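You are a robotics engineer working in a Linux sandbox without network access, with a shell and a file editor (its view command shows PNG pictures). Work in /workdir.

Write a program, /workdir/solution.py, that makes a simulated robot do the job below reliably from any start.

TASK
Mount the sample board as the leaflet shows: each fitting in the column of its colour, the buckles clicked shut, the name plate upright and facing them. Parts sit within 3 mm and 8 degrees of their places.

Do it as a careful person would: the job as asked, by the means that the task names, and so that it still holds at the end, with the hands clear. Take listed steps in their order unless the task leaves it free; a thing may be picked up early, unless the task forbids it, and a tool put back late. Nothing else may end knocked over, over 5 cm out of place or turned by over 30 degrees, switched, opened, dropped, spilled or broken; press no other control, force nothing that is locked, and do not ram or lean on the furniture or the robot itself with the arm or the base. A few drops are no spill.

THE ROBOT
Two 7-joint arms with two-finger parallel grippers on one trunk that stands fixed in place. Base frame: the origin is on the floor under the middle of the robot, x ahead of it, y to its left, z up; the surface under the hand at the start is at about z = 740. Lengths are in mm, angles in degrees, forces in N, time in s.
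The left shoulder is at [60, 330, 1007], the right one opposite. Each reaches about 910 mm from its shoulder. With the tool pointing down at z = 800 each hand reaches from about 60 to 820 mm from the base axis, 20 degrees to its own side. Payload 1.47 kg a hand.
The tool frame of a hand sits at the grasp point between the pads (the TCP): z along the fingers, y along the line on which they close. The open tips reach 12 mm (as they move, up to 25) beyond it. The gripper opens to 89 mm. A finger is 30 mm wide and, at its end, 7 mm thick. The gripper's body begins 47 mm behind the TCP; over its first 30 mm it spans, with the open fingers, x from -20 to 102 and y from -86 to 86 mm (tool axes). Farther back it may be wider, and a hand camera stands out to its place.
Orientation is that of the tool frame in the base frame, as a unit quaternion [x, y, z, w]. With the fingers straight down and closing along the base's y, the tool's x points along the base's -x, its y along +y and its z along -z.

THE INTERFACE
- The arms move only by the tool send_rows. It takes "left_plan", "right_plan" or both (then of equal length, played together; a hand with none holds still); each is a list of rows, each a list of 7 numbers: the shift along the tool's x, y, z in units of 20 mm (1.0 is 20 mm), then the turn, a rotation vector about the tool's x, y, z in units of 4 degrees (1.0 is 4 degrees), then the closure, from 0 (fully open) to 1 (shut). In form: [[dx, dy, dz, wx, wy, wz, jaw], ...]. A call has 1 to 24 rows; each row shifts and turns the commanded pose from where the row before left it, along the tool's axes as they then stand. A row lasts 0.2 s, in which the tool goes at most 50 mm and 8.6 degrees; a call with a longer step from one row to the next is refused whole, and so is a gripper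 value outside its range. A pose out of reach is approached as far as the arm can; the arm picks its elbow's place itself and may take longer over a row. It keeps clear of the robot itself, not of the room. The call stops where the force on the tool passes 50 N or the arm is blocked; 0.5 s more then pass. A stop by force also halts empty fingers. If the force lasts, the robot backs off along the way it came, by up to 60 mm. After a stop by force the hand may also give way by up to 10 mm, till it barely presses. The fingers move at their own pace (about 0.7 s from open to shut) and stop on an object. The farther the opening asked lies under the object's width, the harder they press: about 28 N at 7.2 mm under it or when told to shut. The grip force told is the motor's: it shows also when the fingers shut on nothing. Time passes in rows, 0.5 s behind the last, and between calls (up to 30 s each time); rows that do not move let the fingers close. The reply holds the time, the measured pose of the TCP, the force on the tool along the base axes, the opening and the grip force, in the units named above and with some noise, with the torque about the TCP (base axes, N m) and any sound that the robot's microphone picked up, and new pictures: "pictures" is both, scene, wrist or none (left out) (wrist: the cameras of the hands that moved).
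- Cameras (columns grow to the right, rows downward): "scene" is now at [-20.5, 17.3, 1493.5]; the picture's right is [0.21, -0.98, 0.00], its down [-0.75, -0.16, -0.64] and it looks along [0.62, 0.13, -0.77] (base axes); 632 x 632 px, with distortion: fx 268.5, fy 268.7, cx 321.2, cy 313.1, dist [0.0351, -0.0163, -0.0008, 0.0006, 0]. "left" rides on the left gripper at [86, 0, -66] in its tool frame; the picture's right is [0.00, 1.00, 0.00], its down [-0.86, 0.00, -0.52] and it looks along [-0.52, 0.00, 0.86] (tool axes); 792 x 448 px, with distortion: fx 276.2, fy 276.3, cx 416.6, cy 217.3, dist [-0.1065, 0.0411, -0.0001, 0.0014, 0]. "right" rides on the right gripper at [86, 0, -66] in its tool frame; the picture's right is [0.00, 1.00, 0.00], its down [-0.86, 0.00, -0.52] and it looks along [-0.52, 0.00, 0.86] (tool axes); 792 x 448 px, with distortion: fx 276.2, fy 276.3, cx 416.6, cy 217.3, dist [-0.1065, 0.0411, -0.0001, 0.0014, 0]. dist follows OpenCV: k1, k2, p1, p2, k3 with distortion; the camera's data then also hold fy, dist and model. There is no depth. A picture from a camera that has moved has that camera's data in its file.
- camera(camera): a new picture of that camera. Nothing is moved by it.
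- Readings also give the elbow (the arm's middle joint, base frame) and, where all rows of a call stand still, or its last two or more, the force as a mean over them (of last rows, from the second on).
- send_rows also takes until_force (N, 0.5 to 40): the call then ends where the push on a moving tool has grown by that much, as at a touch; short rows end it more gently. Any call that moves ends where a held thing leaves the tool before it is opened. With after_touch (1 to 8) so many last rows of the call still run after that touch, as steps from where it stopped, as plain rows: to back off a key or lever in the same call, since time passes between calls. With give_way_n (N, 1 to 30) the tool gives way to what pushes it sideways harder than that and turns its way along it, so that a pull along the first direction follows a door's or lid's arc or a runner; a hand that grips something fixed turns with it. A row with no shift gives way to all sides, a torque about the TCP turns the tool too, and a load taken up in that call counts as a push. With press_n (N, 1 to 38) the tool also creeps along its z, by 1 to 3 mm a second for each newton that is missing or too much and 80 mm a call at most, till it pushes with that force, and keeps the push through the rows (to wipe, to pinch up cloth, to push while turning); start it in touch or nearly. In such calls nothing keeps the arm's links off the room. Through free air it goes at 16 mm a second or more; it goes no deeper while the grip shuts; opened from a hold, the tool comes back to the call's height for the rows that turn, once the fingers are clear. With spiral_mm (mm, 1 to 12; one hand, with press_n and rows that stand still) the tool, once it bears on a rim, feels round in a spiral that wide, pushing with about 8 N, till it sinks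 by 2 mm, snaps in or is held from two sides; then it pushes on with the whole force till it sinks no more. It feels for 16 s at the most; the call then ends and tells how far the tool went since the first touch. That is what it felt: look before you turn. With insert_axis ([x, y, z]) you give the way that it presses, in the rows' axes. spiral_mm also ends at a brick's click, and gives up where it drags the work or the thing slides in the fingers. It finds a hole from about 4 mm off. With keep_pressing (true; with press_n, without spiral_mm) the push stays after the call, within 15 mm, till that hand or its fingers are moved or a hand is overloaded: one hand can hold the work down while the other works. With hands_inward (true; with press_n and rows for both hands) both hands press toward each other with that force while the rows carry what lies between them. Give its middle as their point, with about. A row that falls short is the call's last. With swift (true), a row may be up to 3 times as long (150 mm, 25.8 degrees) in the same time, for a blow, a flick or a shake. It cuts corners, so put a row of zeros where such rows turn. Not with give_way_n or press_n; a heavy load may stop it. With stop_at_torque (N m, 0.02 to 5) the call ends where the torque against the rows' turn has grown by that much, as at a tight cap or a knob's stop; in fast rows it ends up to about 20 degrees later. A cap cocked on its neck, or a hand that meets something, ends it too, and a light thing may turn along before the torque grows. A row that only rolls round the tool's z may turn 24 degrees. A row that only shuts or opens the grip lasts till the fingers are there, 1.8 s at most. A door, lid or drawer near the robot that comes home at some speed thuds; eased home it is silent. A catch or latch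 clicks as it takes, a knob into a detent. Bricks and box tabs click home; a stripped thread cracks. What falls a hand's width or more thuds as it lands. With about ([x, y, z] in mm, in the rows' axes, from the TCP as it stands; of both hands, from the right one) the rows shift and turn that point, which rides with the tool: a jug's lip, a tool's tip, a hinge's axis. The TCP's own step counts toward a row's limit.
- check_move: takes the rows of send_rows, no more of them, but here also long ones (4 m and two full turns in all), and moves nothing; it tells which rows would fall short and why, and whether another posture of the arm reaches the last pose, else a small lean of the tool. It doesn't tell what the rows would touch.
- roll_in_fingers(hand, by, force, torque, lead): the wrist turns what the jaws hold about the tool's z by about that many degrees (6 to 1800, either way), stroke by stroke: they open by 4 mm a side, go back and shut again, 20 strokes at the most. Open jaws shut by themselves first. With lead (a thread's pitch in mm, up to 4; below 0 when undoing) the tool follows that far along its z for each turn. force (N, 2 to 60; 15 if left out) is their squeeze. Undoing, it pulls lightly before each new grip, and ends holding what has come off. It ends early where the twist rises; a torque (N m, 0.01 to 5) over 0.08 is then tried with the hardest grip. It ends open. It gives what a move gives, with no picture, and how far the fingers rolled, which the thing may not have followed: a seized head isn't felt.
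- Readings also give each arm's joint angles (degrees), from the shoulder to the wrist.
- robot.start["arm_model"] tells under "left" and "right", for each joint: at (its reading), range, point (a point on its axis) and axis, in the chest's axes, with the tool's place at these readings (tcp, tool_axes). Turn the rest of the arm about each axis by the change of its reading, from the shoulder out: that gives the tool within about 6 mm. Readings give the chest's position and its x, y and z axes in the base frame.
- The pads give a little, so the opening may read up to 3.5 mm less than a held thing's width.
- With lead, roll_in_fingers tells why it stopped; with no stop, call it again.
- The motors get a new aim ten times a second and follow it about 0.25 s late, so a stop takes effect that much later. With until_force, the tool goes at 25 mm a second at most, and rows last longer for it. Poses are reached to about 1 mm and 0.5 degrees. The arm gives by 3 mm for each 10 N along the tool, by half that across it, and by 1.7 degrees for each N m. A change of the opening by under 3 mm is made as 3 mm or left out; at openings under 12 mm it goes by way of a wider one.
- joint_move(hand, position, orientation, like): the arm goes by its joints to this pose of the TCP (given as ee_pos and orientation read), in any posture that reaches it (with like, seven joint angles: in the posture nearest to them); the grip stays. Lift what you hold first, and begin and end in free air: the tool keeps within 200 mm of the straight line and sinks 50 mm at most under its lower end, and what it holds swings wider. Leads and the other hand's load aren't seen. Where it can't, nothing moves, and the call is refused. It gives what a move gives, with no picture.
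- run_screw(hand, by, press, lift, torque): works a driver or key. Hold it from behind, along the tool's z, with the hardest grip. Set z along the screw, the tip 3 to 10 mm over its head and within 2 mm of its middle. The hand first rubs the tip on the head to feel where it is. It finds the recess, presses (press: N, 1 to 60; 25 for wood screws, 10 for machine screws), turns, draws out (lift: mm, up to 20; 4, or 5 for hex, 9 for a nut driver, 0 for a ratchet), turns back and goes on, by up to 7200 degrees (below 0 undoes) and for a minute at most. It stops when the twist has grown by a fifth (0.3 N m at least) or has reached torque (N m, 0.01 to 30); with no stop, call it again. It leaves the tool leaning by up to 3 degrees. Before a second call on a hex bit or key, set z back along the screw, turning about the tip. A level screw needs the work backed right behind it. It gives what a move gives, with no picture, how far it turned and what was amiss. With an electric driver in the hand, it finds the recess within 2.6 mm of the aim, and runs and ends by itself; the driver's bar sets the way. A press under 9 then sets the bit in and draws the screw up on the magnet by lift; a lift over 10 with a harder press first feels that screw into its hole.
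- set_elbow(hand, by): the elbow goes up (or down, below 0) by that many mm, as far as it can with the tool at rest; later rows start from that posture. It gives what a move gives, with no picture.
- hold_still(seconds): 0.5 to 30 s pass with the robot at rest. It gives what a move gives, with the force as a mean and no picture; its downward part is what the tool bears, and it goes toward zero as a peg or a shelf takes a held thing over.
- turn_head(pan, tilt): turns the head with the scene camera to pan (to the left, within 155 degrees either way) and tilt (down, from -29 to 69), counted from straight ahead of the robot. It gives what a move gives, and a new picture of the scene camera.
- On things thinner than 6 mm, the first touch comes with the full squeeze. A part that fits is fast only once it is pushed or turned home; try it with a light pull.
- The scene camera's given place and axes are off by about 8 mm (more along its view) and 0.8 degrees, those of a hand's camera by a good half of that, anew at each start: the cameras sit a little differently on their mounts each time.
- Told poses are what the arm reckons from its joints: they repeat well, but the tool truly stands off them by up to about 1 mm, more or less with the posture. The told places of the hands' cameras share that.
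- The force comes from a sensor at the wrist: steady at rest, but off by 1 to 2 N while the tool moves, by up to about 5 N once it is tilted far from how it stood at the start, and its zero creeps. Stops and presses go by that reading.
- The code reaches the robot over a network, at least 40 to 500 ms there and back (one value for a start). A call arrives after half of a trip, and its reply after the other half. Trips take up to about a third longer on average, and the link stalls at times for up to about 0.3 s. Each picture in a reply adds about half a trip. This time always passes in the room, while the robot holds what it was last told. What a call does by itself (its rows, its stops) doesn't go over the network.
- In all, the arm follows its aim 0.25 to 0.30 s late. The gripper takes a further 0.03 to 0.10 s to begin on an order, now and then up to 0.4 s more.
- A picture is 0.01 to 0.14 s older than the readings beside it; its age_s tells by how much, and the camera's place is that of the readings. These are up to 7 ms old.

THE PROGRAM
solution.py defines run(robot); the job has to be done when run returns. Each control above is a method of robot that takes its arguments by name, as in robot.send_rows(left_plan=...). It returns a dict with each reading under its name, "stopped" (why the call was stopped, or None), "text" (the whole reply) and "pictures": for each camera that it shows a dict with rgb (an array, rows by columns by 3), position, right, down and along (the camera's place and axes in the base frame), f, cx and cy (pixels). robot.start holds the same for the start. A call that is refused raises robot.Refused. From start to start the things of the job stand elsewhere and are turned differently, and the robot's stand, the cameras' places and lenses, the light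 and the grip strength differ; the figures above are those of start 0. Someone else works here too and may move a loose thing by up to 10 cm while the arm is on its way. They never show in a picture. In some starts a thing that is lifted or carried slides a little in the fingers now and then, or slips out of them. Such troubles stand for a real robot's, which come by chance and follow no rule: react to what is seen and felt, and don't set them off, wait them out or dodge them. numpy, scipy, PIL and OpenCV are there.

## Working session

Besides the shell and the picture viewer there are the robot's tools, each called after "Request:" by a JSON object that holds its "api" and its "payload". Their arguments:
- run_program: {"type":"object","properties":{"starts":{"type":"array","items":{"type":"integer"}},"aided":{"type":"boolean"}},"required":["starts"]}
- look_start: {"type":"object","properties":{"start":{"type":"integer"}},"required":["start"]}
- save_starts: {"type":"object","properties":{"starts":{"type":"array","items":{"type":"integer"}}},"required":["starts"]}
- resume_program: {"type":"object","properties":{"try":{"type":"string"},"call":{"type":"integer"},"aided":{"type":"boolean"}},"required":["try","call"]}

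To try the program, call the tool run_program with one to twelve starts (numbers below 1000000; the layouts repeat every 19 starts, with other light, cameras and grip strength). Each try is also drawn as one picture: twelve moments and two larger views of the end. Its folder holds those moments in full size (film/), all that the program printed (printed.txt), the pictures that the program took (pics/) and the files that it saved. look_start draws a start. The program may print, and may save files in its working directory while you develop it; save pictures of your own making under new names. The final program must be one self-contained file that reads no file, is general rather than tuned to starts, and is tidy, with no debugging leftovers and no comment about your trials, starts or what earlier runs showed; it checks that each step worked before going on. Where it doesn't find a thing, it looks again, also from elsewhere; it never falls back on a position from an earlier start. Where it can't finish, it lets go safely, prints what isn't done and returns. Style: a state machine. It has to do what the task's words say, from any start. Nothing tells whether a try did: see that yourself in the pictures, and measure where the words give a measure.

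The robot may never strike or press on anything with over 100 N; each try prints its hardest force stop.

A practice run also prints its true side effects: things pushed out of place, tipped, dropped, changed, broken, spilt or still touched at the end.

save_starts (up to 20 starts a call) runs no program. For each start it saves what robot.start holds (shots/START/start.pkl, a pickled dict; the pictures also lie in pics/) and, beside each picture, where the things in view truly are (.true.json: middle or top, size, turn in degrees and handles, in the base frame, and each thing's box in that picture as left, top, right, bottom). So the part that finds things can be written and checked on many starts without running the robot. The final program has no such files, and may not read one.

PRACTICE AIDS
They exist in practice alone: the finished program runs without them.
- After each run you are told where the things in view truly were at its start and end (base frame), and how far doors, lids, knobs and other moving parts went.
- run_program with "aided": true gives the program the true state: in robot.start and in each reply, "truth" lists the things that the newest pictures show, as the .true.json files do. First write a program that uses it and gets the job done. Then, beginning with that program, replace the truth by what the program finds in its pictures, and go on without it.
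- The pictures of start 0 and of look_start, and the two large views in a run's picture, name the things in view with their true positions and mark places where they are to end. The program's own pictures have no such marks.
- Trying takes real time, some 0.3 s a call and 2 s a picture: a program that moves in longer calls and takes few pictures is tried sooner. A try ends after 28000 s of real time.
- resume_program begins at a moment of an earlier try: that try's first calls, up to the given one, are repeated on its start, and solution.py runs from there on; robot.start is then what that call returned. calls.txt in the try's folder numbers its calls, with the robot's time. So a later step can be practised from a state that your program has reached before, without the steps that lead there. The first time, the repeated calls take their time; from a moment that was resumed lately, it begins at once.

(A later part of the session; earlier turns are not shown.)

```bash
cd /workdir && wc -l src/*.py && cat build.py && cat dev/ed.py && cat src/a_shapes.py
```

```text
   322 src/a_shapes.py
   227 src/b_vision.py
   279 src/c_find.py
   236 src/d_hand.py
   505 src/e_world.py
   316 src/f_plan.py
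   505 src/g_job.py
    76 src/z_debug.py
  2466 total
import sys,glob,pickle,base64,zlib,re
fs=sorted(glob.glob('/workdir/src/[a-y]_*.py'))
s=''.join(open(f).read() for f in fs)
if 'final' not in sys.argv:
    s+=open('/workdir/src/z_debug.py').read()
    for a in sys.argv[1:]:
        m=re.fullmatch(r'(\d+)\.?(\d*):(\d+)',a)
        if m:
            S=pickle.load(open(glob.glob(f'/workdir/runs/{int(m[1]):03d}_start'+(m[2] or '*'))[0]+'/log.pkl','rb'))['snaps'][int(m[3])]
            a='import base64,zlib\nSNAP=pickle.loads(zlib.decompress(base64.b64decode(%r)))'%base64.b64encode(zlib.compress(pickle.dumps(S)))
        s+=a+'\n'
else:
    s=''.join(l for l in s.splitlines(True) if not l.lstrip().startswith('note('))
open('/workdir/solution.py','w').write(s); compile(s,'solution.py','exec'); print(len(s.splitlines()),'lines')
def sub(f,a,b):
    f='/workdir/src/'+{'a':'a_shapes','b':'b_vision','c':'c_find','d':'d_hand','e':'e_world','f':'f_plan','g':'g_job','z':'z_debug'}[f]+'.py'
    s=open(f).read(); assert s.count(a)==1,(f,s.count(a),a); open(f,'w').write(s.replace(a,b))
def between(f,a,b,new):
    f='/workdir/src/'+{'a':'a_shapes','b':'b_vision','c':'c_find','d':'d_hand','e':'e_world','f':'f_plan','g':'g_job','z':'z_debug'}[f]+'.py'
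    s=open(f).read(); assert s.count(a)==1,(f,s.count(a),a); i=s.index(a); j=s.index(b,i+1) if b else len(s); open(f,'w').write(s[:i]+new+s[j:])
"""Mounts the sample board in the leaflet's order.

Lengths are in mm and angles in degrees; poses are 4x4 matrices, in the base
frame unless named otherwise. The board's frame lies in the middle of its top,
x from the labels to the name plate. A part's frame lies in the middle of its
underside and has the board's axes once the part is mounted.
"""
import itertools

import cv2
import numpy as np
from scipy.ndimage import gaussian_filter1d, map_coordinates
from scipy.optimize import least_squares, linear_sum_assignment
from scipy.spatial.transform import Rotation

inv = np.linalg.inv
norm = np.linalg.norm


# ---------------------------------------------------------------- poses

def frame(x=0.0, y=0.0, z=0.0, yaw=0.0, pitch=0.0, roll=0.0):
    pose = np.eye(4)
    pose[:3, :3] = Rotation.from_euler('ZYX', [yaw, pitch, roll], degrees=True).as_matrix()
    pose[:3, 3] = x, y, z
    return pose


def from_twist(twist):
    """The pose of a shift and a rotation vector."""
    pose = np.eye(4)
    pose[:3, :3] = cv2.Rodrigues(np.radians(np.asarray(twist[3:], float)))[0]
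    pose[:3, 3] = twist[:3]
    return pose


def to_twist(pose):
    return np.r_[pose[:3, 3], Rotation.from_matrix(pose[:3, :3]).as_rotvec(degrees=True)]


def nudged(pose, twist):
    """The pose shifted along, and turned about, the base axes at its own origin."""
    out = pose.copy()
    out[:3, :3] = from_twist(twist)[:3, :3] @ pose[:3, :3]
    out[:3, 3] += twist[:3]
    return out


def shifted(pose, shift):
    out = pose.copy()
    out[:3, 3] += shift
    return out


def raised(pose, height):
    return shifted(pose, (0.0, 0.0, height))


def difference(pose, origin):
    """The twist that nudges origin to pose."""
    turn = Rotation.from_matrix(pose[:3, :3] @ origin[:3, :3].T)
    return np.r_[pose[:3, 3] - origin[:3, 3], turn.as_rotvec(degrees=True)]


def apply(pose, points):
    return np.asarray(points, float) @ pose[:3, :3].T + pose[:3, 3]


def heading(pose):
    return np.degrees(np.arctan2(pose[1, 0], pose[0, 0]))


def wrap(angle):
    return (angle + 180.0) % 360.0 - 180.0


def turned_like(pose, other):
    """The pose or its half turn, whichever heads more like the other."""
    return pose if abs(wrap(heading(pose) - heading(other))) <= 90 else pose @ frame(yaw=180)


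# ---------------------------------------------------------------- shapes

def rectangle(x0, x1, y0, y1):
    return np.array([(x0, y0), (x1, y0), (x1, y1), (x0, y1)], float)


def circle(radius, x=0.0, y=0.0, count=20):
    angles = np.arange(count) * 2 * np.pi / count
    return np.c_[x + radius * np.cos(angles), y + radius * np.sin(angles)]


def around(point, radius=18.0):
    """Four points round a point, on its level."""
    return point + np.c_[circle(radius, count=4), np.zeros(4)]


def dee(back, straight, front, half_width):
    """A D's outline: flat at x = back, with straight sides up to x = straight."""
    angles = np.radians(np.linspace(-90, 90, 15))
    bow = np.c_[straight + (front - straight) * np.cos(angles), half_width * np.sin(angles)]
    return np.vstack([[(back, -half_width)], bow, [(back, half_width)]])


def mirrored(half):
    """A whole outline from its half on the +y side, given from +x to -x."""
    half = np.array(half, float)
    return np.vstack([half, half[::-1] * (1, -1)])


class Shape:
    """Flat faces in groups. Painting goes from the far group to the near one,
    and within a group from the walls to the caps."""

    def __init__(self):
        self.points = np.zeros((0, 3))
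        self.loops, self.normals, self.centres = [], [], []
        self.groups, self.caps, self.inner = [], [], []

    def _ring(self, outline, z):
        first = len(self.points)
        self.points = np.vstack([self.points, np.c_[outline, np.broadcast_to(z, len(outline))]])
        return np.arange(first, len(self.points))

    def _face(self, loops, normal, group, cap, inner=False):
        self.loops.append(loops)
        self.normals.append(np.array(normal) / norm(normal))
        self.centres.append(self.points[loops[0]].mean(0))
        self.groups.append(group)
        self.caps.append(cap)
        self.inner.append(inner)

    def _walls(self, low, high, group, inner):
        for i in range(len(low)):
            quad = np.array([low[i - 1], low[i], high[i], high[i - 1]])
            a, b, c, d = self.points[quad]
            self._face([quad], np.cross(c - a, d - b) * (-1 if inner else 1), group, False, inner)

    def tube(self, levels, holes=(), group=0):
        """A body through anticlockwise outlines at rising heights, with holes right through it."""
        rings = [self._ring(outline, z) for z, outline in levels]
        for low, high in zip(rings, rings[1:]):
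            self._walls(low, high, group, False)
        bottom, top = [rings[0]], [rings[-1]]
        for hole in holes:
            bottom.append(self._ring(hole, levels[0][0]))
            top.append(self._ring(hole, levels[-1][0]))
            self._walls(bottom[-1], top[-1], group, True)
        self._face(bottom, (0, 0, -1), group, True)
        self._face(top, (0, 0, 1), group, True)
        return self

    def prism(self, outline, z0, z1, holes=(), group=0):
        return self.tube([(z0, outline), (z1, outline)], holes, group)

    def opening(self, points, normal, group=0):
        """A dark opening in a wall."""
        self._face([self._ring(points[:, :2], points[:, 2])], normal, group, True, True)
        return self

    def done(self):
        self.normals, self.centres = np.array(self.normals), np.array(self.centres)
        self.groups, self.caps, self.inner = map(np.array, (self.groups, self.caps, self.inner))
        self.group_centres = np.array([self.centres[self.groups == g].mean(0) for g in self.groups])
        self.low, self.high = self.points.min(0), self.points.max(0)
        self.middle = (self.low + self.high) / 2
        return self


PLATE_HEIGHT, LETTERING_Z = 32.0, 20.5
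LOCK_HOLE_Z = 15.2


def plate_shape(_):
    return Shape().prism(rectangle(-5, 5, -50, 50), 0, PLATE_HEIGHT).done()


def lock_shape(_):
    shape = Shape()
    for group, (radius, z0, z1) in enumerate(((8.0, 0, 21), (5.3, 21, 25), (7.3, 25, 30))):
        shape.prism(circle(radius), z0, z1, group=group)
    y, z = circle(2.6, 0, LOCK_HOLE_Z, 12).T
    for side in (1, -1):
        shape.opening(np.c_[side * np.sqrt(64 - y ** 2), y, z], (side, 0, 0))
    return shape.done()


def cord_end_shape(_):
    profile = ((0, 7.5), (5, 7.9), (12, 7.3), (19, 6.0))
    shape = Shape().tube([(z, circle(radius)) for z, radius in profile], [circle(3.2)])
    return shape.opening(np.c_[circle(5.0), np.full(20, -0.01)], (0, 0, -1)).done()


def ring_depth(strap):
    return 18.5 + strap * 0.285


def ring_shape(strap):
    back, front = -ring_depth(strap) / 2, ring_depth(strap) / 2
    hole = dee(back + 4.5, back + 9.5, front - 4.5, strap / 2)
    return Shape().prism(dee(back, back + 9.5, front, strap / 2 + 4.5), 0, 8, [hole]).done()


def slider_shape(strap):
    half = strap / 2
    slots = [rectangle(-8, -2, -half, half), rectangle(2, 8, -half, half)]
    return Shape().prism(rectangle(-12, 12, -half - 4, half + 4), 0, 8, slots).done()


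def housing_shape(strap):
    half, wide = strap / 2, strap / 2 + 5
    outline = mirrored([(23, wide - 1), (12, wide - 1), (12, wide), (7, wide), (2, wide - 7),
                        (-8, wide - 7), (-13.5, wide), (-23, wide)])
    shape = Shape().prism(outline, 0, 12, [rectangle(12, 18, -half, half)])
    y, z = rectangle(2 - wide, wide - 2, 2, 10).T
    return shape.opening(np.c_[np.full(4, -23.0), y, z], (-1, 0, 0)).done()


def plug_shape(strap):
    half, wide = strap / 2, strap / 2 + 5
    outline = mirrored([(-2, wide), (-9.3, wide), (-9.3, wide - 1), (-26, wide - 1)])
    shape = Shape().prism(outline, 0, 12, [rectangle(-21, -9.3, -half, half)])
    shape.prism(rectangle(-17, -13.3, -half, half), 3, 9)
    prong = np.array([(-2, -7.3), (26, -7.3), (26, -6), (19, -3.3), (-2, -3.3)]) + (0, wide)
    middle = mirrored([(24, 0.7), (20, 2), (-2, 2)])
    for outline in (prong, prong[::-1] * (1, -1), middle):
        shape.prism(outline, 2.5, 9.5, group=1)
    return shape.done()


# ---------------------------------------------------------------- the board and its parts

TABLE_Z = 740.0
BOARD_THICKNESS = 16.0
BOARD_HALF = np.array([131.0, 149.0])
FIELD_HALF = np.array([126.5, 144.1])
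COLUMNS = {'white': (38.0, -95.0), 'purple': (32.0, 0.0), 'orange': (25.0, 95.0)}  # strap, y
SHAPES = {'name plate': plate_shape, 'barrel lock': lock_shape, 'cord end': cord_end_shape,
          'strap ring': ring_shape, 'strap slider': slider_shape,
          'buckle housing': housing_shape, 'buckle prong': plug_shape}  # in the leaflet's order
HOLDER_HEIGHT = {'name plate': 8.3, 'barrel lock': 7.0, 'cord end': 13.0, 'strap ring': 6.0,
                 'strap slider': 8.0, 'buckle housing': 8.0, 'buckle prong': 10.0}
BOSS_X = 39.4


def place_on_board(kind, colour):
    """Where a part belongs, in the board's frame."""
    if kind == 'name plate':
        return frame(120.5)
    strap, y = COLUMNS[colour]
    x, aside = {'barrel lock': (92.5, 22), 'cord end': (92.5, -22),
                'strap ring': (BOSS_X - 5.45 + ring_depth(strap) / 2, 0), 'strap slider': (6.5, 0),
                'buckle housing': (-44.5, 0), 'buckle prong': (-65.5, 0)}[kind]
    return frame(x, y + aside)


def label_outline(colour):
    y = COLUMNS[colour][1]
    return rectangle(-124.1, -110.0, y - 37.6, y + 37.6)


def holder_outlines():
    """Outline, holes and height of each holder on the board."""
    holders = [(rectangle(110.5, 130.5, -55, 55), [rectangle(114.8, 126.2, -50.8, 50.8)], 8.3)]
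    for strap, y in COLUMNS.values():
        half = strap / 2 - 1.05
        for x in (-29.5, 1.5, 11.5):
            holders.append((rectangle(x - 2.15, x + 2.15, y - half, y + half), [], 8.0))
        front = BOSS_X + ring_depth(strap) - 10.9
        holders.append((dee(BOSS_X, BOSS_X + 3.9, front, half) + (0, y), [], 6.0))
        holders.append((circle(12, 92.5, y + 22), [circle(8.6, 92.5, y + 22)], 7.0))
        holders.append((circle(2.6, 92.5, y - 22, 8), [], 12.5))
    return holders


def holders_shape():
    shape = Shape()
    for outline, holes, height in holder_outlines():
        shape.prism(outline, 0, height, holes)
    return shape.done()


def slab(outline, z0, z1):
    """A flat body, its sides cut into short pieces so that they can bend with a lens."""
    pieces = np.linspace(outline, np.roll(outline, -1, 0), 10, endpoint=False, axis=1)
    return Shape().prism(pieces.reshape(-1, 2), z0, z1).done()


HOLDERS = holders_shape()
BOARD_OUTLINE = rectangle(*np.outer(BOARD_HALF, (-1, 1)).ravel())
FIELD_OUTLINE = rectangle(*np.outer(FIELD_HALF, (-1, 1)).ravel())
BOARD_PIECES = ([(slab(BOARD_OUTLINE, -BOARD_THICKNESS, 0), 'orange'), (slab(FIELD_OUTLINE, -0.1, 0), 'field')]
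                + [(slab(label_outline(colour), 0, 0.1), colour) for colour in COLUMNS]
                + [(HOLDERS, 'white')])  # from the bottom up, with the colours they pass for


# ---------------------------------------------------------------- the gripper

JAW_SPAN = 88.8
CAMERA_AT = (86.0, 0.0, -66.0)


def tip_depth(opening):
    """How far the finger tips reach beyond the TCP."""
    return np.interp(opening, [0, 8, 22, 36, 49, 62, 76, 89],
                     [24.3, 25.1, 25.3, 24.6, 22.9, 20.7, 17.2, 12.4])


def finger_boxes(opening):
    """The fingers as boxes (x0, x1, y0, y1, z0, z1) in the tool frame."""
    tip, pad = tip_depth(opening), opening / 2
    knuckle = np.interp(opening, [8, 27, 53, 89], [57, 65, 75, 87])
    one = [(pad, pad + 7, tip - 10, tip), (pad, pad + 13, tip - 36, tip - 10),
           (pad, pad + 24, tip - 48, tip - 36), (pad, (pad + 24 + knuckle) / 2, tip - 56, tip - 48),
           (pad, knuckle, -100, tip - 56)]
    return [(-15, 15, min(s * y0, s * y1), max(s * y0, s * y1), z0, z1)
            for y0, y1, z0, z1 in one for s in (1, -1)]


BODY_BOXES = [(-24, 32, -54, 54, -75, -47), (-40, 40, -54, 54, -330, -62),
              (30, 113, -16, 16, -110, -60), (-58, -30, -30, 30, -125, -78)]
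BODY_CORNERS = np.vstack([list(itertools.product(b[:2], b[2:4], b[4:])) for b in BODY_BOXES])
```

```bash
cd /workdir && cat src/b_vision.py
```

```text
# ---------------------------------------------------------------- pictures

MAT_COLOUR = np.array([73.0, 90.0, 73.0])
FEATURES = {'orange': (1, 0, -1), 'purple': (0.3, -1, 0.7), 'white': (0.4, 0, 0.4)}


def told_pose(picture):
    u, _, v = np.linalg.svd(np.column_stack([picture[k] for k in ('right', 'down', 'along')]))
    pose = frame(*picture['position'])
    pose[:3, :3] = u @ v
    return pose


class View:
    """One picture with its camera's pose and, for a hand's camera, the state of that hand."""

    def __init__(self, picture, pose, tool=None, opening=JAW_SPAN):
        self.rgb = np.asarray(picture['rgb'])[..., :3].astype(np.float32)
        self.size = np.array(self.rgb.shape[1::-1])
        self.focal = np.array([picture['f'], picture.get('fy', picture['f'])])
        self.centre = np.array([picture['cx'], picture['cy']])
        self.dist = np.array(picture.get('dist', np.zeros(5)), float)
        self.pose, self.tool, self.opening = pose, tool, opening
        self._classes = None

    def project(self, points):
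        local = (np.asarray(points, float) - self.pose[:3, 3]) @ self.pose[:3, :3]
        depth = np.maximum(local[..., 2], 1.0)
        x, y = local[..., 0] / depth, local[..., 1] / depth
        k1, k2, p1, p2, k3 = self.dist
        r = np.minimum(x * x + y * y, 4.0)
        gain = 1 + r * (k1 + r * (k2 + r * k3))
        bent = np.stack([x * gain + 2 * p1 * x * y + p2 * (r + 2 * x * x),
                         y * gain + p1 * (r + 2 * y * y) + 2 * p2 * x * y], -1)
        return np.clip(bent * self.focal + self.centre, -9999, 9999)

    def at_height(self, pixels, z):
        """Where the pixels' rays meet the level z."""
        matrix = np.diag([*self.focal, 1.0])
        matrix[:2, 2] = self.centre
        flat = cv2.undistortPointsIter(np.array(pixels, float).reshape(-1, 1, 2), matrix,
                                       self.dist, None, None, (3, 40, 1e-6))[:, 0]
        rays = np.c_[flat, np.ones(len(flat))] @ self.pose[:3, :3].T
        reach = (z - self.pose[2, 3]) / np.minimum(rays[:, 2], -0.02)
        return self.pose[:3, 3] + rays * reach[:, None]

    def lookup(self, image, points, outside=0):
        """The values of a picture-sized image at these points."""
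        pixels = np.rint(self.project(points)).astype(int)
        inside = np.all((pixels >= 0) & (pixels < self.size), -1)
        pixels[~inside] = 0
        values = image[pixels[..., 1], pixels[..., 0]]
        values[~inside] = outside
        return values

    def cover(self, bodies, grow=0):
        """The mask of some convex bodies, each given by its points."""
        mask = np.zeros(self.rgb.shape[:2], np.uint8)
        for points in bodies:
            hull = cv2.convexHull(np.rint(self.project(points) * 8).astype(np.int32))
            cv2.fillConvexPoly(mask, hull, 1, shift=3)
        return grown(mask, grow)

    def hand_mask(self, grow):
        if self.tool is None:
            return self.cover([])
        boxes = [box[:4] + (max(box[4], -75), box[5])
                 for box in finger_boxes(self.opening) + BODY_BOXES[:1]]
        return self.cover([apply(self.tool, list(itertools.product(b[:2], b[2:4], b[4:])))
                           for b in boxes], grow)

    def shows(self, points, margin=3):
        """Whether all the points are in the picture and clear of the hand."""
        free = ~self.hand_mask(margin)
        free[:margin], free[-margin:] = False, False
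        return self.lookup(free, points, False).all()

    @property
    def classes(self):
        """Masks by colour, balanced on the green mat. Yellow counts as orange."""
        if self._classes is None:
            smooth = cv2.GaussianBlur(self.rgb, (0, 0), 0.8) + 1
            r, g, b = cv2.split(smooth)
            green = (g > 1.08 * r) & (g > 1.05 * b) & (g > 45)
            if green.mean() > 0.02:
                r, g, b = cv2.split((smooth * MAT_COLOUR / np.median(smooth[green], 0)).astype('f'))
            low, high = np.minimum(np.minimum(r, g), b), np.maximum(np.maximum(r, g), b)
            pale_yellow = (smooth[..., :2].min(2) > 235) & (b < 0.86 * np.minimum(r, g))
            self._classes = {
                'mat': (g > 1.1 * r) & (g > 1.1 * b) & (g > 25) & (g < 170),
                'field': (b > 1.02 * r) & (b > 0.98 * g) & (high < 1.35 * low) & (g > 45) & (g < 175),
                'orange': (r > 1.55 * b) & (r - b > 35) & (g < 1.15 * r) | pale_yellow,
                'purple': (b > 1.35 * g) & (r > 1.1 * g) & (b - g > 22),
                'white': (low > 115) & (high < 1.16 * low) | (smooth.min(2) > 215) & ~pale_yellow}
        return self._classes


def grown(mask, pixels):
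    disc = cv2.getStructuringElement(cv2.MORPH_ELLIPSE, (2 * pixels + 1,) * 2)
    return cv2.dilate(mask.astype(np.uint8), disc) > 0


def resolution(view, point):
    """Pixels to the millimetre at a point."""
    return view.focal[0] / norm(np.asarray(point) - view.pose[:3, 3], axis=-1)


def paint(view, shape, pose, box, fine=3):
    """Draws a shape into a box (left, top, right, bottom) of the view. The channels tell how
    much of each pixel is top, wall and inside, and which way the wall faces."""
    eye = (view.pose[:3, 3] - pose[:3, 3]) @ pose[:3, :3]
    sight = eye - shape.centres
    front = np.flatnonzero(np.einsum('ij,ij->i', sight, shape.normals) > 0)
    nearness = np.where(shape.caps, -np.einsum('ij,ij->i', sight, shape.normals),
                        -norm(sight, axis=1))
    order = np.lexsort((nearness[front], shape.caps[front],
                        -norm(eye - shape.group_centres[front], axis=1)))
    normals = shape.normals @ pose[:3, :3].T
    across = np.cross(pose[:3, :3] @ eye, (0, 0, 1))
    up = np.clip(normals[:, 2], 0, 1)
    outer = ~shape.inner
    colours = np.c_[up * outer, (1 - up) * outer, shape.inner,
                    0.5 + 0.5 * outer * (normals @ across) / (norm(across) + 1e-9)] * 254
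    pixels = view.project(apply(pose, shape.points)) - box[:2]
    pixels = np.rint(((pixels + 0.5) * fine - 0.5) * 16).astype(np.int32)
    width, height = box[2] - box[0], box[3] - box[1]
    canvas = np.zeros((height * fine, width * fine, 4), np.uint8)
    canvas[..., 3] = 127
    colours = colours.tolist()
    for i in front[order]:
        cv2.fillPoly(canvas, [pixels[loop] for loop in shape.loops[i]], colours[i], shift=4)
    canvas = cv2.resize(canvas, (width, height), interpolation=cv2.INTER_AREA)
    return (canvas.astype(np.float32) - np.float32([0, 0, 0, 127])) / 254


def box_around(view, points, margin):
    pixels = view.project(points)
    low = np.clip(np.floor(pixels.min(0)) - margin, 0, view.size - 2)
    high = np.clip(np.ceil(pixels.max(0)) + margin + 1, low + 2, view.size)
    return np.r_[low, high].astype(int)


def crop(image, box):
    return image[box[1]:box[3], box[0]:box[2]]


def shaded(layers, colour):
    """A likely look of painted layers: a bright top, dimmer walls and a dark inside."""
    return layers[..., :3] @ np.float32((1, 0.25, 0) if colour == 'white' else (1, 0.55, 0.2))


def feature(view, colour, box):
    return crop(view.rgb, box) @ np.float32(FEATURES[colour])


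def regress(design, target, weight):
    """The weighted least-squares factors of the design's columns."""
    weighted = design * weight[:, None]
    gram = (weighted.T @ design).astype(float)
    return np.linalg.solve(gram + 1e-2 * np.eye(len(gram)), weighted.T @ target)


class Patch:
    """The piece of a view round a shape, with the layers of the known things (shape, pose) behind."""

    def __init__(self, view, shape, pose, backdrop):
        self.view, self.shape = view, shape
        self.box = box_around(view, apply(pose, shape.points), 8)
        self.image = crop(view.rgb, self.box).reshape(-1, 3)
        behind = crop(view.hand_mask(0), self.box).astype(np.float32)[..., None]
        for thing in backdrop:
            layers = paint(view, *thing, self.box, 2)[..., :3]
            behind = np.dstack([behind * (1 - layers.sum(2, keepdims=True)), layers])
        rows, columns = np.indices(behind.shape[:2], np.float32) / max(behind.shape[:2])
        self.behind = np.dstack([behind[..., behind.any((0, 1))], np.ones_like(rows), rows, columns])

    def basis(self, pose, blur):
        layers = paint(self.view, self.shape, pose, self.box)
        solid = layers[..., :3].sum(2)
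        ground = np.dstack([self.behind, cv2.GaussianBlur(solid, (0, 0), 3)]) * (1 - solid[..., None])
        stack = cv2.GaussianBlur(np.dstack([layers, ground]), (0, 0), blur)
        return stack.reshape(len(self.image), -1), solid

    def compare(self, pose, blur):
        """Colours the layers so that they match the picture. Returns the share of the picture's
        contrast that the shape explains."""
        self.design, solid = self.basis(pose, blur)
        near = grown(solid > 0.5, 5).ravel().astype(np.float32)
        miss = norm(self.image - self.design @ regress(self.design, self.image, near), axis=1)
        scale = max(2.5 * np.median(miss[near > 0]), 25.0) if near.any() else 25.0
        self.weight = near / (1 + (miss / scale) ** 2).astype(np.float32)
        self.colours = regress(self.design, self.image, self.weight)
        self.rest = self.image - self.design @ self.colours
        behind = self.behind.reshape(len(self.image), -1)
        without = self.image - behind @ regress(behind, self.image, self.weight)
        return 1 - (self.weight @ (self.rest ** 2).sum(1) + 1) / (self.weight @ (without ** 2).sum(1) + 1)

    def equations(self, pose, steps, blur):
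        """The normal equations for how much of each step would better the match."""
        self.compare(pose, blur)
        slopes = np.stack([(self.basis(nudged(pose, s), blur)[0] - self.basis(nudged(pose, -s), blur)[0])
                           @ self.colours / 2 for s in steps], -1)
        for k in range(len(steps)):
            slopes[..., k] -= self.design @ regress(self.design, slopes[..., k], self.weight)
        return np.einsum('p,pck,pcl->kl', self.weight, slopes, np.dstack([slopes, self.rest]), optimize=True)


def fit_shape(views, shape, pose, freedoms, backdrop=(), rounds=5):
    """Moves a shape along the twists in freedoms till its shaded drawings match the pictures.
    Returns the pose and the share of the pictures' contrast that the shape explains."""
    def pixel_step(twist):
        moved = [views[0].project(apply(nudged(pose, twist * k), shape.points[::3])) for k in (0, 0.01)]
        return 0.007 / (norm(moved[1] - moved[0], axis=1).max() + 1e-4)

    patches = [Patch(view, shape, pose, backdrop) for view in views]
    steps = np.array([twist * pixel_step(twist) for twist in np.array(freedoms, float)])
    for turn in range(rounds):
        system = sum(patch.equations(pose, steps, 1.3 if turn < 2 else 0.9) for patch in patches)
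        gram, pull = system[:, :-1], system[:, -1]
        amounts = np.linalg.solve(gram + np.eye(len(steps)) * (1e-3 * np.trace(gram) + 1), pull)
        pose = nudged(pose, np.clip(amounts, -3, 3) @ steps)
    return pose, np.mean([patch.compare(pose, 0.9) for patch in patches])


ON_A_LEVEL = [(1, 0, 0, 0, 0, 0), (0, 1, 0, 0, 0, 0), (0, 0, 0, 0, 0, 1)]
```

```bash
cd /workdir && cat src/c_find.py
```

```text
# ---------------------------------------------------------------- finding the board

def board_drawing(yaw, scale):
    """The board from above in rough colours, rows along x and columns along y, and its mask."""
    half = int(norm(BOARD_HALF) * scale) + 8
    canvas = np.zeros((2 * half + 1, 2 * half + 1, 3), np.float32) + np.float32(MAT_COLOUR)
    paints = {'white': (215, 215, 215), 'purple': (150, 85, 180), 'orange': (205, 115, 60)}
    layers = [(BOARD_OUTLINE, (170, 125, 85)), (FIELD_OUTLINE, (100, 103, 112))]
    layers += [(label_outline(colour), paints[colour]) for colour in COLUMNS]
    layers += [(outline, (180, 178, 170)) for outline, _, _ in holder_outlines()]
    for outline, colour in layers:
        pixels = outline @ frame(yaw=yaw)[:2, :2].T * scale + half
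        cv2.fillPoly(canvas, [np.rint(pixels[:, ::-1] * 8).astype(np.int32)], colour, shift=3)
    edge = int(np.max(np.abs(frame(yaw=yaw)[:2, :2]) @ BOARD_HALF) * scale) + 5
    return canvas[half - edge:half + edge + 1, half - edge:half + edge + 1]


def contrasts(rgb):
    """Colour differences and brightness, without their slow changes."""
    r, g, b = cv2.split(np.log(rgb + 20))
    image = cv2.GaussianBlur(np.dstack([2 * (r - g), 2 * (b - g), 0.5 * g]), (0, 0), 1.0)
    return image - cv2.GaussianBlur(image, (0, 0), 8)


def spot_board(view, z, centre, reach, yaws, scale=0.4):
    """The board's rough pose within reach of centre, and how well it matches."""
    steps = np.arange(-reach - 210, reach + 210, 1 / scale)
    x, y = np.meshgrid(steps + centre[0], steps + centre[1], indexing='ij')
    pixels = view.project(np.dstack([x, y, np.full_like(x, z)])).astype(np.float32)
    plan = cv2.remap(cv2.GaussianBlur(view.rgb, (0, 0), 0.8), pixels, None, cv2.INTER_LINEAR)
    seen = cv2.remap((~view.hand_mask(12)).astype(np.uint8), pixels, None, cv2.INTER_NEAREST) > 0
    plan[~seen] = MAT_COLOUR
    plan = contrasts(plan) * ~grown(~seen, 2)[..., None]
    plan += np.random.default_rng(0).normal(0, 0.01, plan.shape).astype(np.float32)
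    best = (None, 0.0)
    for yaw in yaws:
        drawing = contrasts(board_drawing(yaw, scale))
        _, score, _, corner = cv2.minMaxLoc(cv2.matchTemplate(plan, drawing, cv2.TM_CCORR_NORMED))
        if score > best[1]:
            row, column = corner[1] + len(drawing) // 2, corner[0] + len(drawing) // 2
            best = (frame(x[row, column], y[row, column], z, yaw), score)
    return best


def edge_samples(outline, z, outward, channel, spacing):
    """Rows of point, normal from bright to dark, and the channel that shows the edge."""
    rows = []
    for a, b in zip(outline, np.roll(outline, -1, 0)):
        length = norm(b - a)
        count = max(1, int(length / spacing))
        normal = outward * np.array([b[1] - a[1], a[0] - b[0]]) / length
        rows += [(*(a + (b - a) * (i + 0.5) / count), z, *normal, 0, channel) for i in range(count)]
    return rows


def board_edges():
    rows = edge_samples(FIELD_OUTLINE, 0, -1, 1, 6)
    for colour in COLUMNS:
        rows += edge_samples(label_outline(colour), 0, 1, 2, 5)
    for outline, holes, height in holder_outlines():
        if height < 10:
            rows += edge_samples(outline, height, 1, 0, 4)
            for hole in holes:
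                rows += edge_samples(hole, height, -1, 0, 4)
    rows = np.array(rows)
    return rows[:, :3], rows[:, 3:6], rows[:, 6].astype(int)


BOARD_EDGES = board_edges()


def find_edges(view, channels, points, normals, kinds, reach):
    """The nearest strong edge across each sample: its pixel, its normal and whether there is one."""
    pixels = view.project(points)
    along = view.project(points + np.cross((0, 0, 0.1), normals)) - pixels
    across = along[:, ::-1] * (1, -1) / (norm(along, axis=1)[:, None] + 1e-9)
    across *= np.sign(((view.project(points + 0.1 * normals) - pixels) * across).sum(1))[:, None]
    offsets = np.arange(-reach - 1.5, reach + 1.51, 0.25)
    line = pixels[:, None] + across[:, None] * offsets[:, None]
    layer = np.broadcast_to(kinds[:, None], line.shape[:2])
    profile = map_coordinates(channels, [layer, line[..., 1], line[..., 0]], order=1, mode='nearest')
    fall = -4 * gaussian_filter1d(profile, 2, axis=1, order=1, mode='nearest')
    peak = np.argmax(fall[:, 6:-6], 1) + 6
    a, b, c = (fall[np.arange(len(peak)), peak + k] for k in (-1, 0, 1))
    offset = offsets[peak] + 0.25 * np.clip(0.5 * (a - c) / (a - 2 * b + c - 1e-9), -1, 1)
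    return pixels + across * offset[:, None], across, (b > 5) & (b >= a) & (b >= c)


def fit_board(view, board, hidden, reaches, doubt):
    """The board's pose as this view has it, and the share of its visible edges that agree.
    doubt: how far (mm, degrees) the camera may stand off its pose."""
    points, normals, kinds = BOARD_EDGES
    free = ~hidden
    free[:4], free[-4:], free[:, :25], free[:, -25:] = False, False, False, False
    shown = view.lookup(free, apply(board, points), False)
    if shown.sum() < 40:
        return board, 0.0
    points, normals = apply(board, points[shown]), normals[shown] @ board[:3, :3].T
    kinds = kinds[shown]
    rgb = view.rgb
    channels = np.stack([rgb.mean(2), rgb[..., 0] - rgb[..., 2], rgb.max(2)])
    start, twist = view.pose, np.zeros(6)
    prior = 1 / np.repeat(doubt, 3) ** 2

    def misses(trial):
        view.pose = start @ from_twist(trial)
        return ((view.project(points) - found) * across).sum(1)

    for reach in reaches:
        view.pose = start @ from_twist(twist)
        found, across, good = find_edges(view, channels, points, normals, kinds, reach)
        slopes = np.stack([(misses(twist + step) - misses(twist)) * 1e3
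                           for step in np.eye(6) * 1e-3], 1)
        scale = max(0.3, reach / 6)
        for _ in range(4):
            miss = misses(twist)
            weight = good * 0.1 / (scale ** 2 + miss ** 2)
            twist = twist - np.linalg.solve(slopes.T @ (slopes * weight[:, None]) + np.diag(prior),
                                            slopes.T @ (weight * miss) + prior * twist)
    share = np.mean(good & (np.abs(misses(twist)) < 0.6))
    corrected, view.pose = view.pose, start
    return start @ inv(corrected) @ board, share


def solve_camera(sightings, camera, board):
    """The camera's pose on the tool and the board's pose, from first guesses of both and several
    (tool's pose, board in the camera's frame). The board is level and keeps its height."""
    def unpack(x):
        return camera @ from_twist(x[:6]), nudged(board, np.array([x[6], x[7], 0, 0, 0, x[8]]))

    def misses(x):
        mount, at = unpack(x)
        noise = np.repeat((0.4, 0.08), 3)
        rows = [to_twist(inv(tool @ mount) @ at @ inv(seen)) / noise for tool, seen in sightings]
        return np.concatenate(rows + [x[:6] / np.repeat((10.0, 1.0), 3)])

    result = least_squares(misses, np.zeros(9), loss='soft_l1')
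    note('camera', result.x, np.sqrt(np.mean(result.fun ** 2)), len(sightings))
    return unpack(result.x)


# ---------------------------------------------------------------- finding the parts

class Blob:
    """A patch of one colour in a view."""

    def __init__(self, view, colour, labels, index, stats):
        left, top, width, height, self.area = stats
        self.view, self.colour = view, colour
        self.box = np.r_[np.maximum((left - 13, top - 13), 0),
                         np.minimum((left + width + 13, top + height + 13), view.size)]
        self.mask = crop(labels, self.box) == index
        self.centre = np.array([left + (width - 1) / 2, top + (height - 1) / 2])
        self.span = np.hypot(width, height)
        self.rim = grown(self.mask, 6) & ~grown(self.mask, 3)
        self._image = None

    @property
    def image(self):
        """The patch's colour feature with everything else around it levelled out."""
        if self._image is None:
            image = feature(self.view, self.colour, self.box)
            level = np.median(image[self.rim])
            self._image = np.float32(grown(self.mask, 3) * np.maximum(image - level, 0))
        return self._image

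    def match(self, shape, pose, slack=5):
        """How well the shape matches, and its pose after the best shift of up to slack pixels."""
        box = self.box + (slack, slack, -slack, -slack)
        drawing = shaded(paint(self.view, shape, pose, box, 2), self.colour)
        drawing = cv2.GaussianBlur(drawing, (0, 0), 1.0)
        if drawing.std() < 1e-3:
            return 0.0, pose
        _, score, _, corner = cv2.minMaxLoc(
            cv2.matchTemplate(self.image, drawing, cv2.TM_CCOEFF_NORMED))
        middle = apply(pose, shape.middle)
        moved = self.view.at_height(self.view.project(middle) + corner - slack, middle[2])[0]
        return score, shifted(pose, moved - middle)


def find_blobs(view, ignore):
    """Whole patches in the parts' colours that lie on the mat or the board."""
    classes, blobs = view.classes, []
    hand = view.hand_mask(4)
    ground = classes['mat'] | classes['field'] | ignore
    for colour in FEATURES:
        mask = cv2.morphologyEx((classes[colour] & ~ignore).astype(np.uint8), cv2.MORPH_CLOSE,
                                np.ones((3, 3), np.uint8))
        count, labels, stats, _ = cv2.connectedComponentsWithStats(mask)
        for index in range(1, count):
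            left, top, width, height, area = stats[index]
            if area < 30 or max(width, height) > 330 or min(left, top) < 2 \
                    or np.any(np.array([left + width, top + height]) > view.size - 2):
                continue
            blob = Blob(view, colour, labels, index, stats[index])
            if not crop(hand, blob.box)[blob.mask].any() \
                    and crop(ground, blob.box)[blob.rim].mean() > 0.55:
                blobs.append(blob)
    return blobs


def identify(blob, options, level):
    """The best (score, pose) for each of the options (shape, rest, yaws) that could be the blob."""
    view, results = blob.view, []
    for shape, rest, yaws in options:
        middle = apply(rest, shape.middle)
        spot = view.at_height(blob.centre, level + middle[2])[0]
        trials = []
        for yaw in yaws:
            pose = frame(spot[0], spot[1], level, yaw) @ shifted(rest, (-middle[0], -middle[1], 0))
            span = norm(np.ptp(view.project(apply(pose, shape.points)), axis=0))
            if 0.6 * span - 3 < blob.span < 1.25 * span + 3:
                trials.append(blob.match(shape, pose))
        results.append(max(trials, key=lambda trial: trial[0], default=(0.0, None)))
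    return results


def drawn(view, things, colours):
    """The mask of where those of the things (shape, pose, colour) show that have these colours.
    Later things hide earlier ones."""
    mask = np.zeros(view.rgb.shape[:2], bool)
    for shape, pose, colour in things:
        box = box_around(view, apply(pose, shape.points), 1)
        crop(mask, box)[paint(view, shape, pose, box, 1)[..., :3].sum(2) > 0.5] = colour in colours
    return mask


def evidence(view, colour, scenery):
    """How much each pixel speaks for the top, the wall and the inside of a thing of this colour
    that is not in the known scenery."""
    classes = view.classes
    top = wall = np.where(classes[colour], 1.0, -1.0)
    if colour == 'white':
        grey = ~(classes['mat'] | grown(classes['orange'] | classes['purple'], 1))
        wall = np.where(classes['white'], 0.8, np.where(grown(drawn(view, scenery, ['field']), 2), -0.15, 0.6))
        wall = np.where(grey, wall, -1.0)
    weights = np.dstack([top, wall, 0.4 * wall]).astype(np.float32)
    known = grown(drawn(view, scenery, [colour]), 2)
    weights[known] = np.minimum(weights[known], 0)
    weights[view.hand_mask(3)] = 0
    return weights


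def support(views, weights, shape, pose):
    """How many square millimetres of the pictures' evidence speak for a shape in this pose."""
    total = 0.0
    for view, weight in zip(views, weights):
        box = box_around(view, apply(pose, shape.points), 2)
        total += ((paint(view, shape, pose, box, 2)[..., :3] * crop(weight, box)).sum()
                  / resolution(view, pose[:3, 3]) ** 2)
    return total / len(views)


def guess_poses(views, weights, shape, turns, spot, level):
    """For each of the turns, the support and the pose at the place near spot that has the most."""
    steps = np.arange(-30, 30.1, 1.5)
    places = np.stack(np.meshgrid(spot[0] + steps, spot[1] + steps, level + np.arange(3, 60, 1.5)), -1)
    places = places.reshape(-1, 3)
    centre = np.array([spot[0], spot[1], level + 12])
    boxes = [box_around(view, centre + 80 * np.vstack([np.eye(3), -np.eye(3)])[[0, 1, 3, 4]], 20) for view in views]
    pixels = [view.project(places) - view.project(centre) for view in views]
    guesses = []
    for turn in turns:
        pose = shifted(turn, centre - apply(turn, shape.middle))
        points = apply(pose, shape.points)
        lift = places[:, 2] - centre[2] + points[:, 2].min() - level
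        total = np.where(lift < -1.5, -np.inf, -0.5 * lift)
        for view, weight, box, offsets in zip(views, weights, boxes, pixels):
            own = box_around(view, points, 1)
            own = np.r_[np.maximum(own[:2], box[:2]), np.minimum(own[2:], box[2:])]
            layers = np.ascontiguousarray(paint(view, shape, pose, own, 2)[..., :3])
            scores = cv2.matchTemplate(crop(weight, box), layers, cv2.TM_CCORR)
            column, row = np.clip(np.rint(offsets + own[:2] - box[:2]), 0, np.array(scores.shape[::-1]) - 1).astype(int).T
            total += scores[row, column] / resolution(view, centre) ** 2 / len(views)
        best = np.argmax(total)
        guesses.append((total[best], shifted(pose, places[best] - centre)))
    return sorted(guesses, key=lambda guess: -guess[0])
```

```bash
cd /workdir && cat src/d_hand.py
```

```text
# ---------------------------------------------------------------- the hands

DOWN = np.diag([-1.0, 1.0, -1.0, 1.0])
WRIST_BEHIND, WRIST_ASIDE, ARM_LENGTH = 246.8, 76.0, 645.0
CARRY_Z = 845.0
RESTING_PLACE = np.array([310.0, 400.0, 950.0])


def split_turn(pose):
    """A tool's orientation as a yaw and a lean (a rotation vector) off straight down."""
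    turn = Rotation.from_matrix((pose @ DOWN)[:3, :3])
    _, _, z, w = turn.as_quat()
    yaw = np.degrees(2 * np.arctan2(z, w))
    return yaw, (Rotation.from_euler('z', -yaw, degrees=True) * turn).as_rotvec(degrees=True)


class Hand:
    """One arm with its gripper and camera. Its poses are the told ones shifted by offset,
    which puts the table at TABLE_Z and makes both arms agree."""

    def __init__(self, robot, name, readings):
        self.robot, self.name, self.readings = robot, name, readings
        self.side = 1 if name == 'left' else -1
        self.model = robot.start['arm_model'][name]
        self.chest = np.array(robot.start['chest position'], float)
        self.offset = np.zeros(3)
        self.jaw = 0.0
        self.aim = self.tool
        self.first_picture = robot.start['pictures'][name]
        self.camera = inv(self.tool) @ told_pose(self.first_picture)
        self.load = None
        self.parked = False
        self.heard = ''

    @property
    def tool(self):
        pose = np.eye(4)
        pose[:3, :3] = Rotation.from_quat(self.readings[self.name + '_orientation']).as_matrix()
        pose[:3, 3] = self.readings[self.name + '_ee_pos']
        return shifted(pose, self.offset)

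    @property
    def opening(self):
        return self.readings[self.name + '_width']

    @property
    def force(self):
        return np.array(self.readings[self.name + '_contact_force'])

    @property
    def shoulder(self):
        return self.chest + self.model['point'][0] + self.offset

    def azimuth(self, point):
        return np.degrees(np.arctan2(point[1] - self.shoulder[1], point[0] - self.shoulder[0]))

    def winding(self, pose):
        """How far the last joint stands from its end, about."""
        return (self.side * (split_turn(pose)[0] - self.azimuth(pose[:3, 3])) + 7) % 360 - 7

    def downward(self, point, winding):
        return frame(*point, self.azimuth(point) + self.side * winding) @ DOWN

    def spare_reach(self, pose):
        offset = pose[:3, 3] - WRIST_BEHIND * pose[:3, 2] - self.shoulder
        along = offset @ pose[:3, 2]
        return ARM_LENGTH - np.hypot(norm(offset - along * pose[:3, 2]) - WRIST_ASIDE, along)

    def reaches(self, pose):
        lean = norm(split_turn(pose)[1])
        return (self.spare_reach(pose) >= 0 and 6 + lean / 3 <= self.winding(pose) <= 340 - lean / 3
                and norm((pose[:3, 3] - WRIST_BEHIND * pose[:3, 2] - self.shoulder)[:2]) > 195
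                and self.side * pose[1, 3] > -240
                and norm(pose[:2, 3] - RESTING_PLACE[:2] * (1, -self.side)) > 230
                and (lean < 25 or self.joints_allow(pose)))

    def joints_allow(self, pose):
        joints, (low, high) = self.posture(pose), np.array(self.model['range']).T
        return (norm(difference(self.kinematics(joints)[0], pose)) < 1
                and np.all((joints > low + 8) & (joints < high - 8)))

    def within_reach(self, pose):
        """The pose, drawn toward the shoulder as far as it has to be."""
        inward = (self.shoulder - pose[:3, 3]) * (1, 1, 0)
        for _ in range(200):
            if self.spare_reach(pose) >= 0:
                break
            pose = shifted(pose, 2 * inward / norm(inward))
        return pose

    def line(self, start, goal, step=40.0, turn=8.0):
        """Poses on the straight way, which turn the wrist the way that it can."""
        yaws = [self.azimuth(p[:3, 3]) + self.side * self.winding(p) for p in (start, goal)]
        leans = [split_turn(p)[1] for p in (start, goal)]
        count = int(np.ceil(max(norm(goal[:3, 3] - start[:3, 3]) / step, 1e-3,
                                (abs(yaws[1] - yaws[0]) + norm(leans[1] - leans[0])) / turn)))
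        return [frame(*(start[:3, 3] + t * (goal[:3, 3] - start[:3, 3])), np.interp(t, (0, 1), yaws))
                @ from_twist(np.r_[0, 0, 0, leans[0] + t * (leans[1] - leans[0])]) @ DOWN
                for t in np.arange(1, count + 1) / count]

    def through(self, start, waypoints, step=40.0):
        return [pose for a, b in zip([start] + waypoints, waypoints) for pose in self.line(a, b, step)]

    def take(self, reply):
        self.readings.update({key: value for key, value in reply.items() if key != 'pictures'})
        self.heard += str(reply.get('heard', ''))
        return reply

    def follow(self, poses, **options):
        """Sends the poses as rows. Returns why the robot stopped, or None."""
        self.parked = False
        for first in range(0, len(poses), 24):
            stations = [self.aim] + poses[first:first + 24]
            rows = [(to_twist(inv(a) @ b) / np.repeat((20, 4), 3)).tolist() + [float(self.jaw)]
                    for a, b in zip(stations, stations[1:])]
            reply = self.take(self.robot.send_rows(**{self.name + '_plan': rows}, **options))
            if reply['stopped']:
                self.aim = self.nearest_station(stations)
                return reply['stopped']
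            self.aim = stations[-1]
        return None

    def nearest_station(self, stations):
        """The pose on the way through the stations that the tool got to."""
        tool, best = self.tool, []
        for a, b in zip(stations, stations[1:]):
            scale = np.repeat((1, 3), 3)
            step, done = difference(b, a), difference(tool, a) * scale
            part = np.clip(done @ (step * scale) / (norm(step * scale) ** 2 + 1e-9), 0, 1)
            best.append((norm(done - part * step * scale), nudged(a, part * step)))
        off, pose = min(best, key=lambda entry: entry[0])
        return pose if off < 3 else tool

    def go(self, *waypoints):
        """Moves through free air; true if the tool got there."""
        poses = [self.aim] + self.through(self.aim, list(waypoints))
        if self.follow(poses[1:]):
            passed = np.argmin([norm(difference(pose, self.tool)) for pose in poses])
            self.follow(self.line(self.aim, poses[max(0, passed - 1)]))
            return False
        for _ in range(3):
            miss = difference(self.aim, self.tool)
            if norm(miss[:3]) < 2.5 and norm(miss[3:]) < 1.5:
                return True
            self.follow([self.aim])
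        self.swing(self.tool)
        return False

    def feel(self, shift, force, step):
        """Moves straight till the push grows by force; true if something stopped it."""
        count = int(np.ceil(norm(shift) / step)) or 1
        poses = [shifted(self.aim, np.array(shift) * (i + 1) / count) for i in range(count)]
        return self.follow(poses, until_force=force) is not None

    def set_opening(self, width):
        self.jaw = float(np.clip(1 - width / JAW_SPAN, 0, 1))
        self.follow([self.aim])

    def view_of(self, picture):
        return View(picture, self.tool @ self.camera, self.tool, self.opening)

    def would_see(self, tool, points):
        """Whether the points would be well in view from this pose, with open jaws."""
        view = View(self.first_picture, tool @ self.camera, tool)
        return view.shows(points, 8) and np.all(np.abs(view.project(points)[:, 0] - view.centre[0]) < 260)

    def correct(self, shift):
        self.offset = self.offset + shift
        self.aim = shifted(self.aim, shift)

    def look(self):
        """A picture with the arm at rest."""
        rows = [[0.0] * 6 + [self.jaw]]
        reply = self.take(self.robot.send_rows(**{self.name + '_plan': rows}, pictures='wrist'))
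        return self.view_of(reply['pictures'][self.name])

    def kinematics(self, joints):
        """The tool's pose at these joint angles, and its twist for a degree of each joint."""
        pose, pivots, axes = frame(*self.chest + self.offset), [], []
        for point, axis, angle in zip(np.array(self.model['point']), np.array(self.model['axis']),
                                      np.asarray(joints) - self.model['at']):
            pivots.append(apply(pose, point))
            axes.append(pose[:3, :3] @ axis)
            turn = from_twist(np.r_[0, 0, 0, axis / norm(axis) * angle])
            pose = pose @ shifted(turn, point - apply(turn, point))
        end = frame(*self.model['tcp'])
        end[:3, :3] = np.array(self.model['tool_axes']).T
        tool = pose @ end
        return tool, np.c_[np.radians(np.cross(axes, tool[:3, 3] - pivots)), axes].T

    def posture(self, pose):
        """The joint angles for a pose, with the elbow upright over the line to the tool."""
        joints = np.array([-self.side * self.azimuth(pose[:3, 3]), 10, 0, 110, 0, 60,
                           self.winding(pose) - 178])
        for _ in range(30):
            tool, slopes = self.kinematics(joints)
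            slopes[:, 2] = 0
            step = np.linalg.lstsq(slopes, difference(pose, tool), rcond=1e-4)[0]
            joints += step * min(1, 20 / (norm(step) + 1e-9))
            if norm(step) < 0.02:
                break
        return joints

    def arc(self, start, goal):
        """The poses that a swing passes."""
        a, b = self.posture(start), self.posture(goal)
        count = int(max(np.abs(b - a) / (3, 4, 4, 5, 8, 8, 15))) + 2
        return [self.kinematics(joints)[0] for joints in np.linspace(a, b, count)]

    def legs(self, start, goal, depth=3):
        """Poses to swing through so that the tool doesn't sag on its way to goal."""
        arc, floor = self.arc(start, goal), min(start[2, 3], goal[2, 3])
        if not depth or min(pose[2, 3] for pose in arc) > floor - 10:
            return [goal]
        middle = arc[len(arc) // 2]
        middle = self.within_reach(raised(middle, floor + 8 - middle[2, 3]))
        return self.legs(start, middle, depth - 1) + self.legs(middle, goal, depth - 1)

    def swing(self, goal):
        """Goes to a pose by the joints; true if the tool got there."""
        self.parked = False
        try:
            reply = self.take(self.robot.joint_move(
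                hand=self.name, position=(goal[:3, 3] - self.offset).tolist(),
                orientation=Rotation.from_matrix(goal[:3, :3]).as_quat().tolist(),
                like=self.posture(goal).tolist()))
        except self.robot.Refused:
            note('REFUSED')
            return self.follow(self.line(self.aim, goal)) is None
        self.aim = self.tool if reply['stopped'] else goal
        return not reply['stopped']

    def resting_pose(self):
        return self.downward(RESTING_PLACE * (1, self.side, 1), 20)
```

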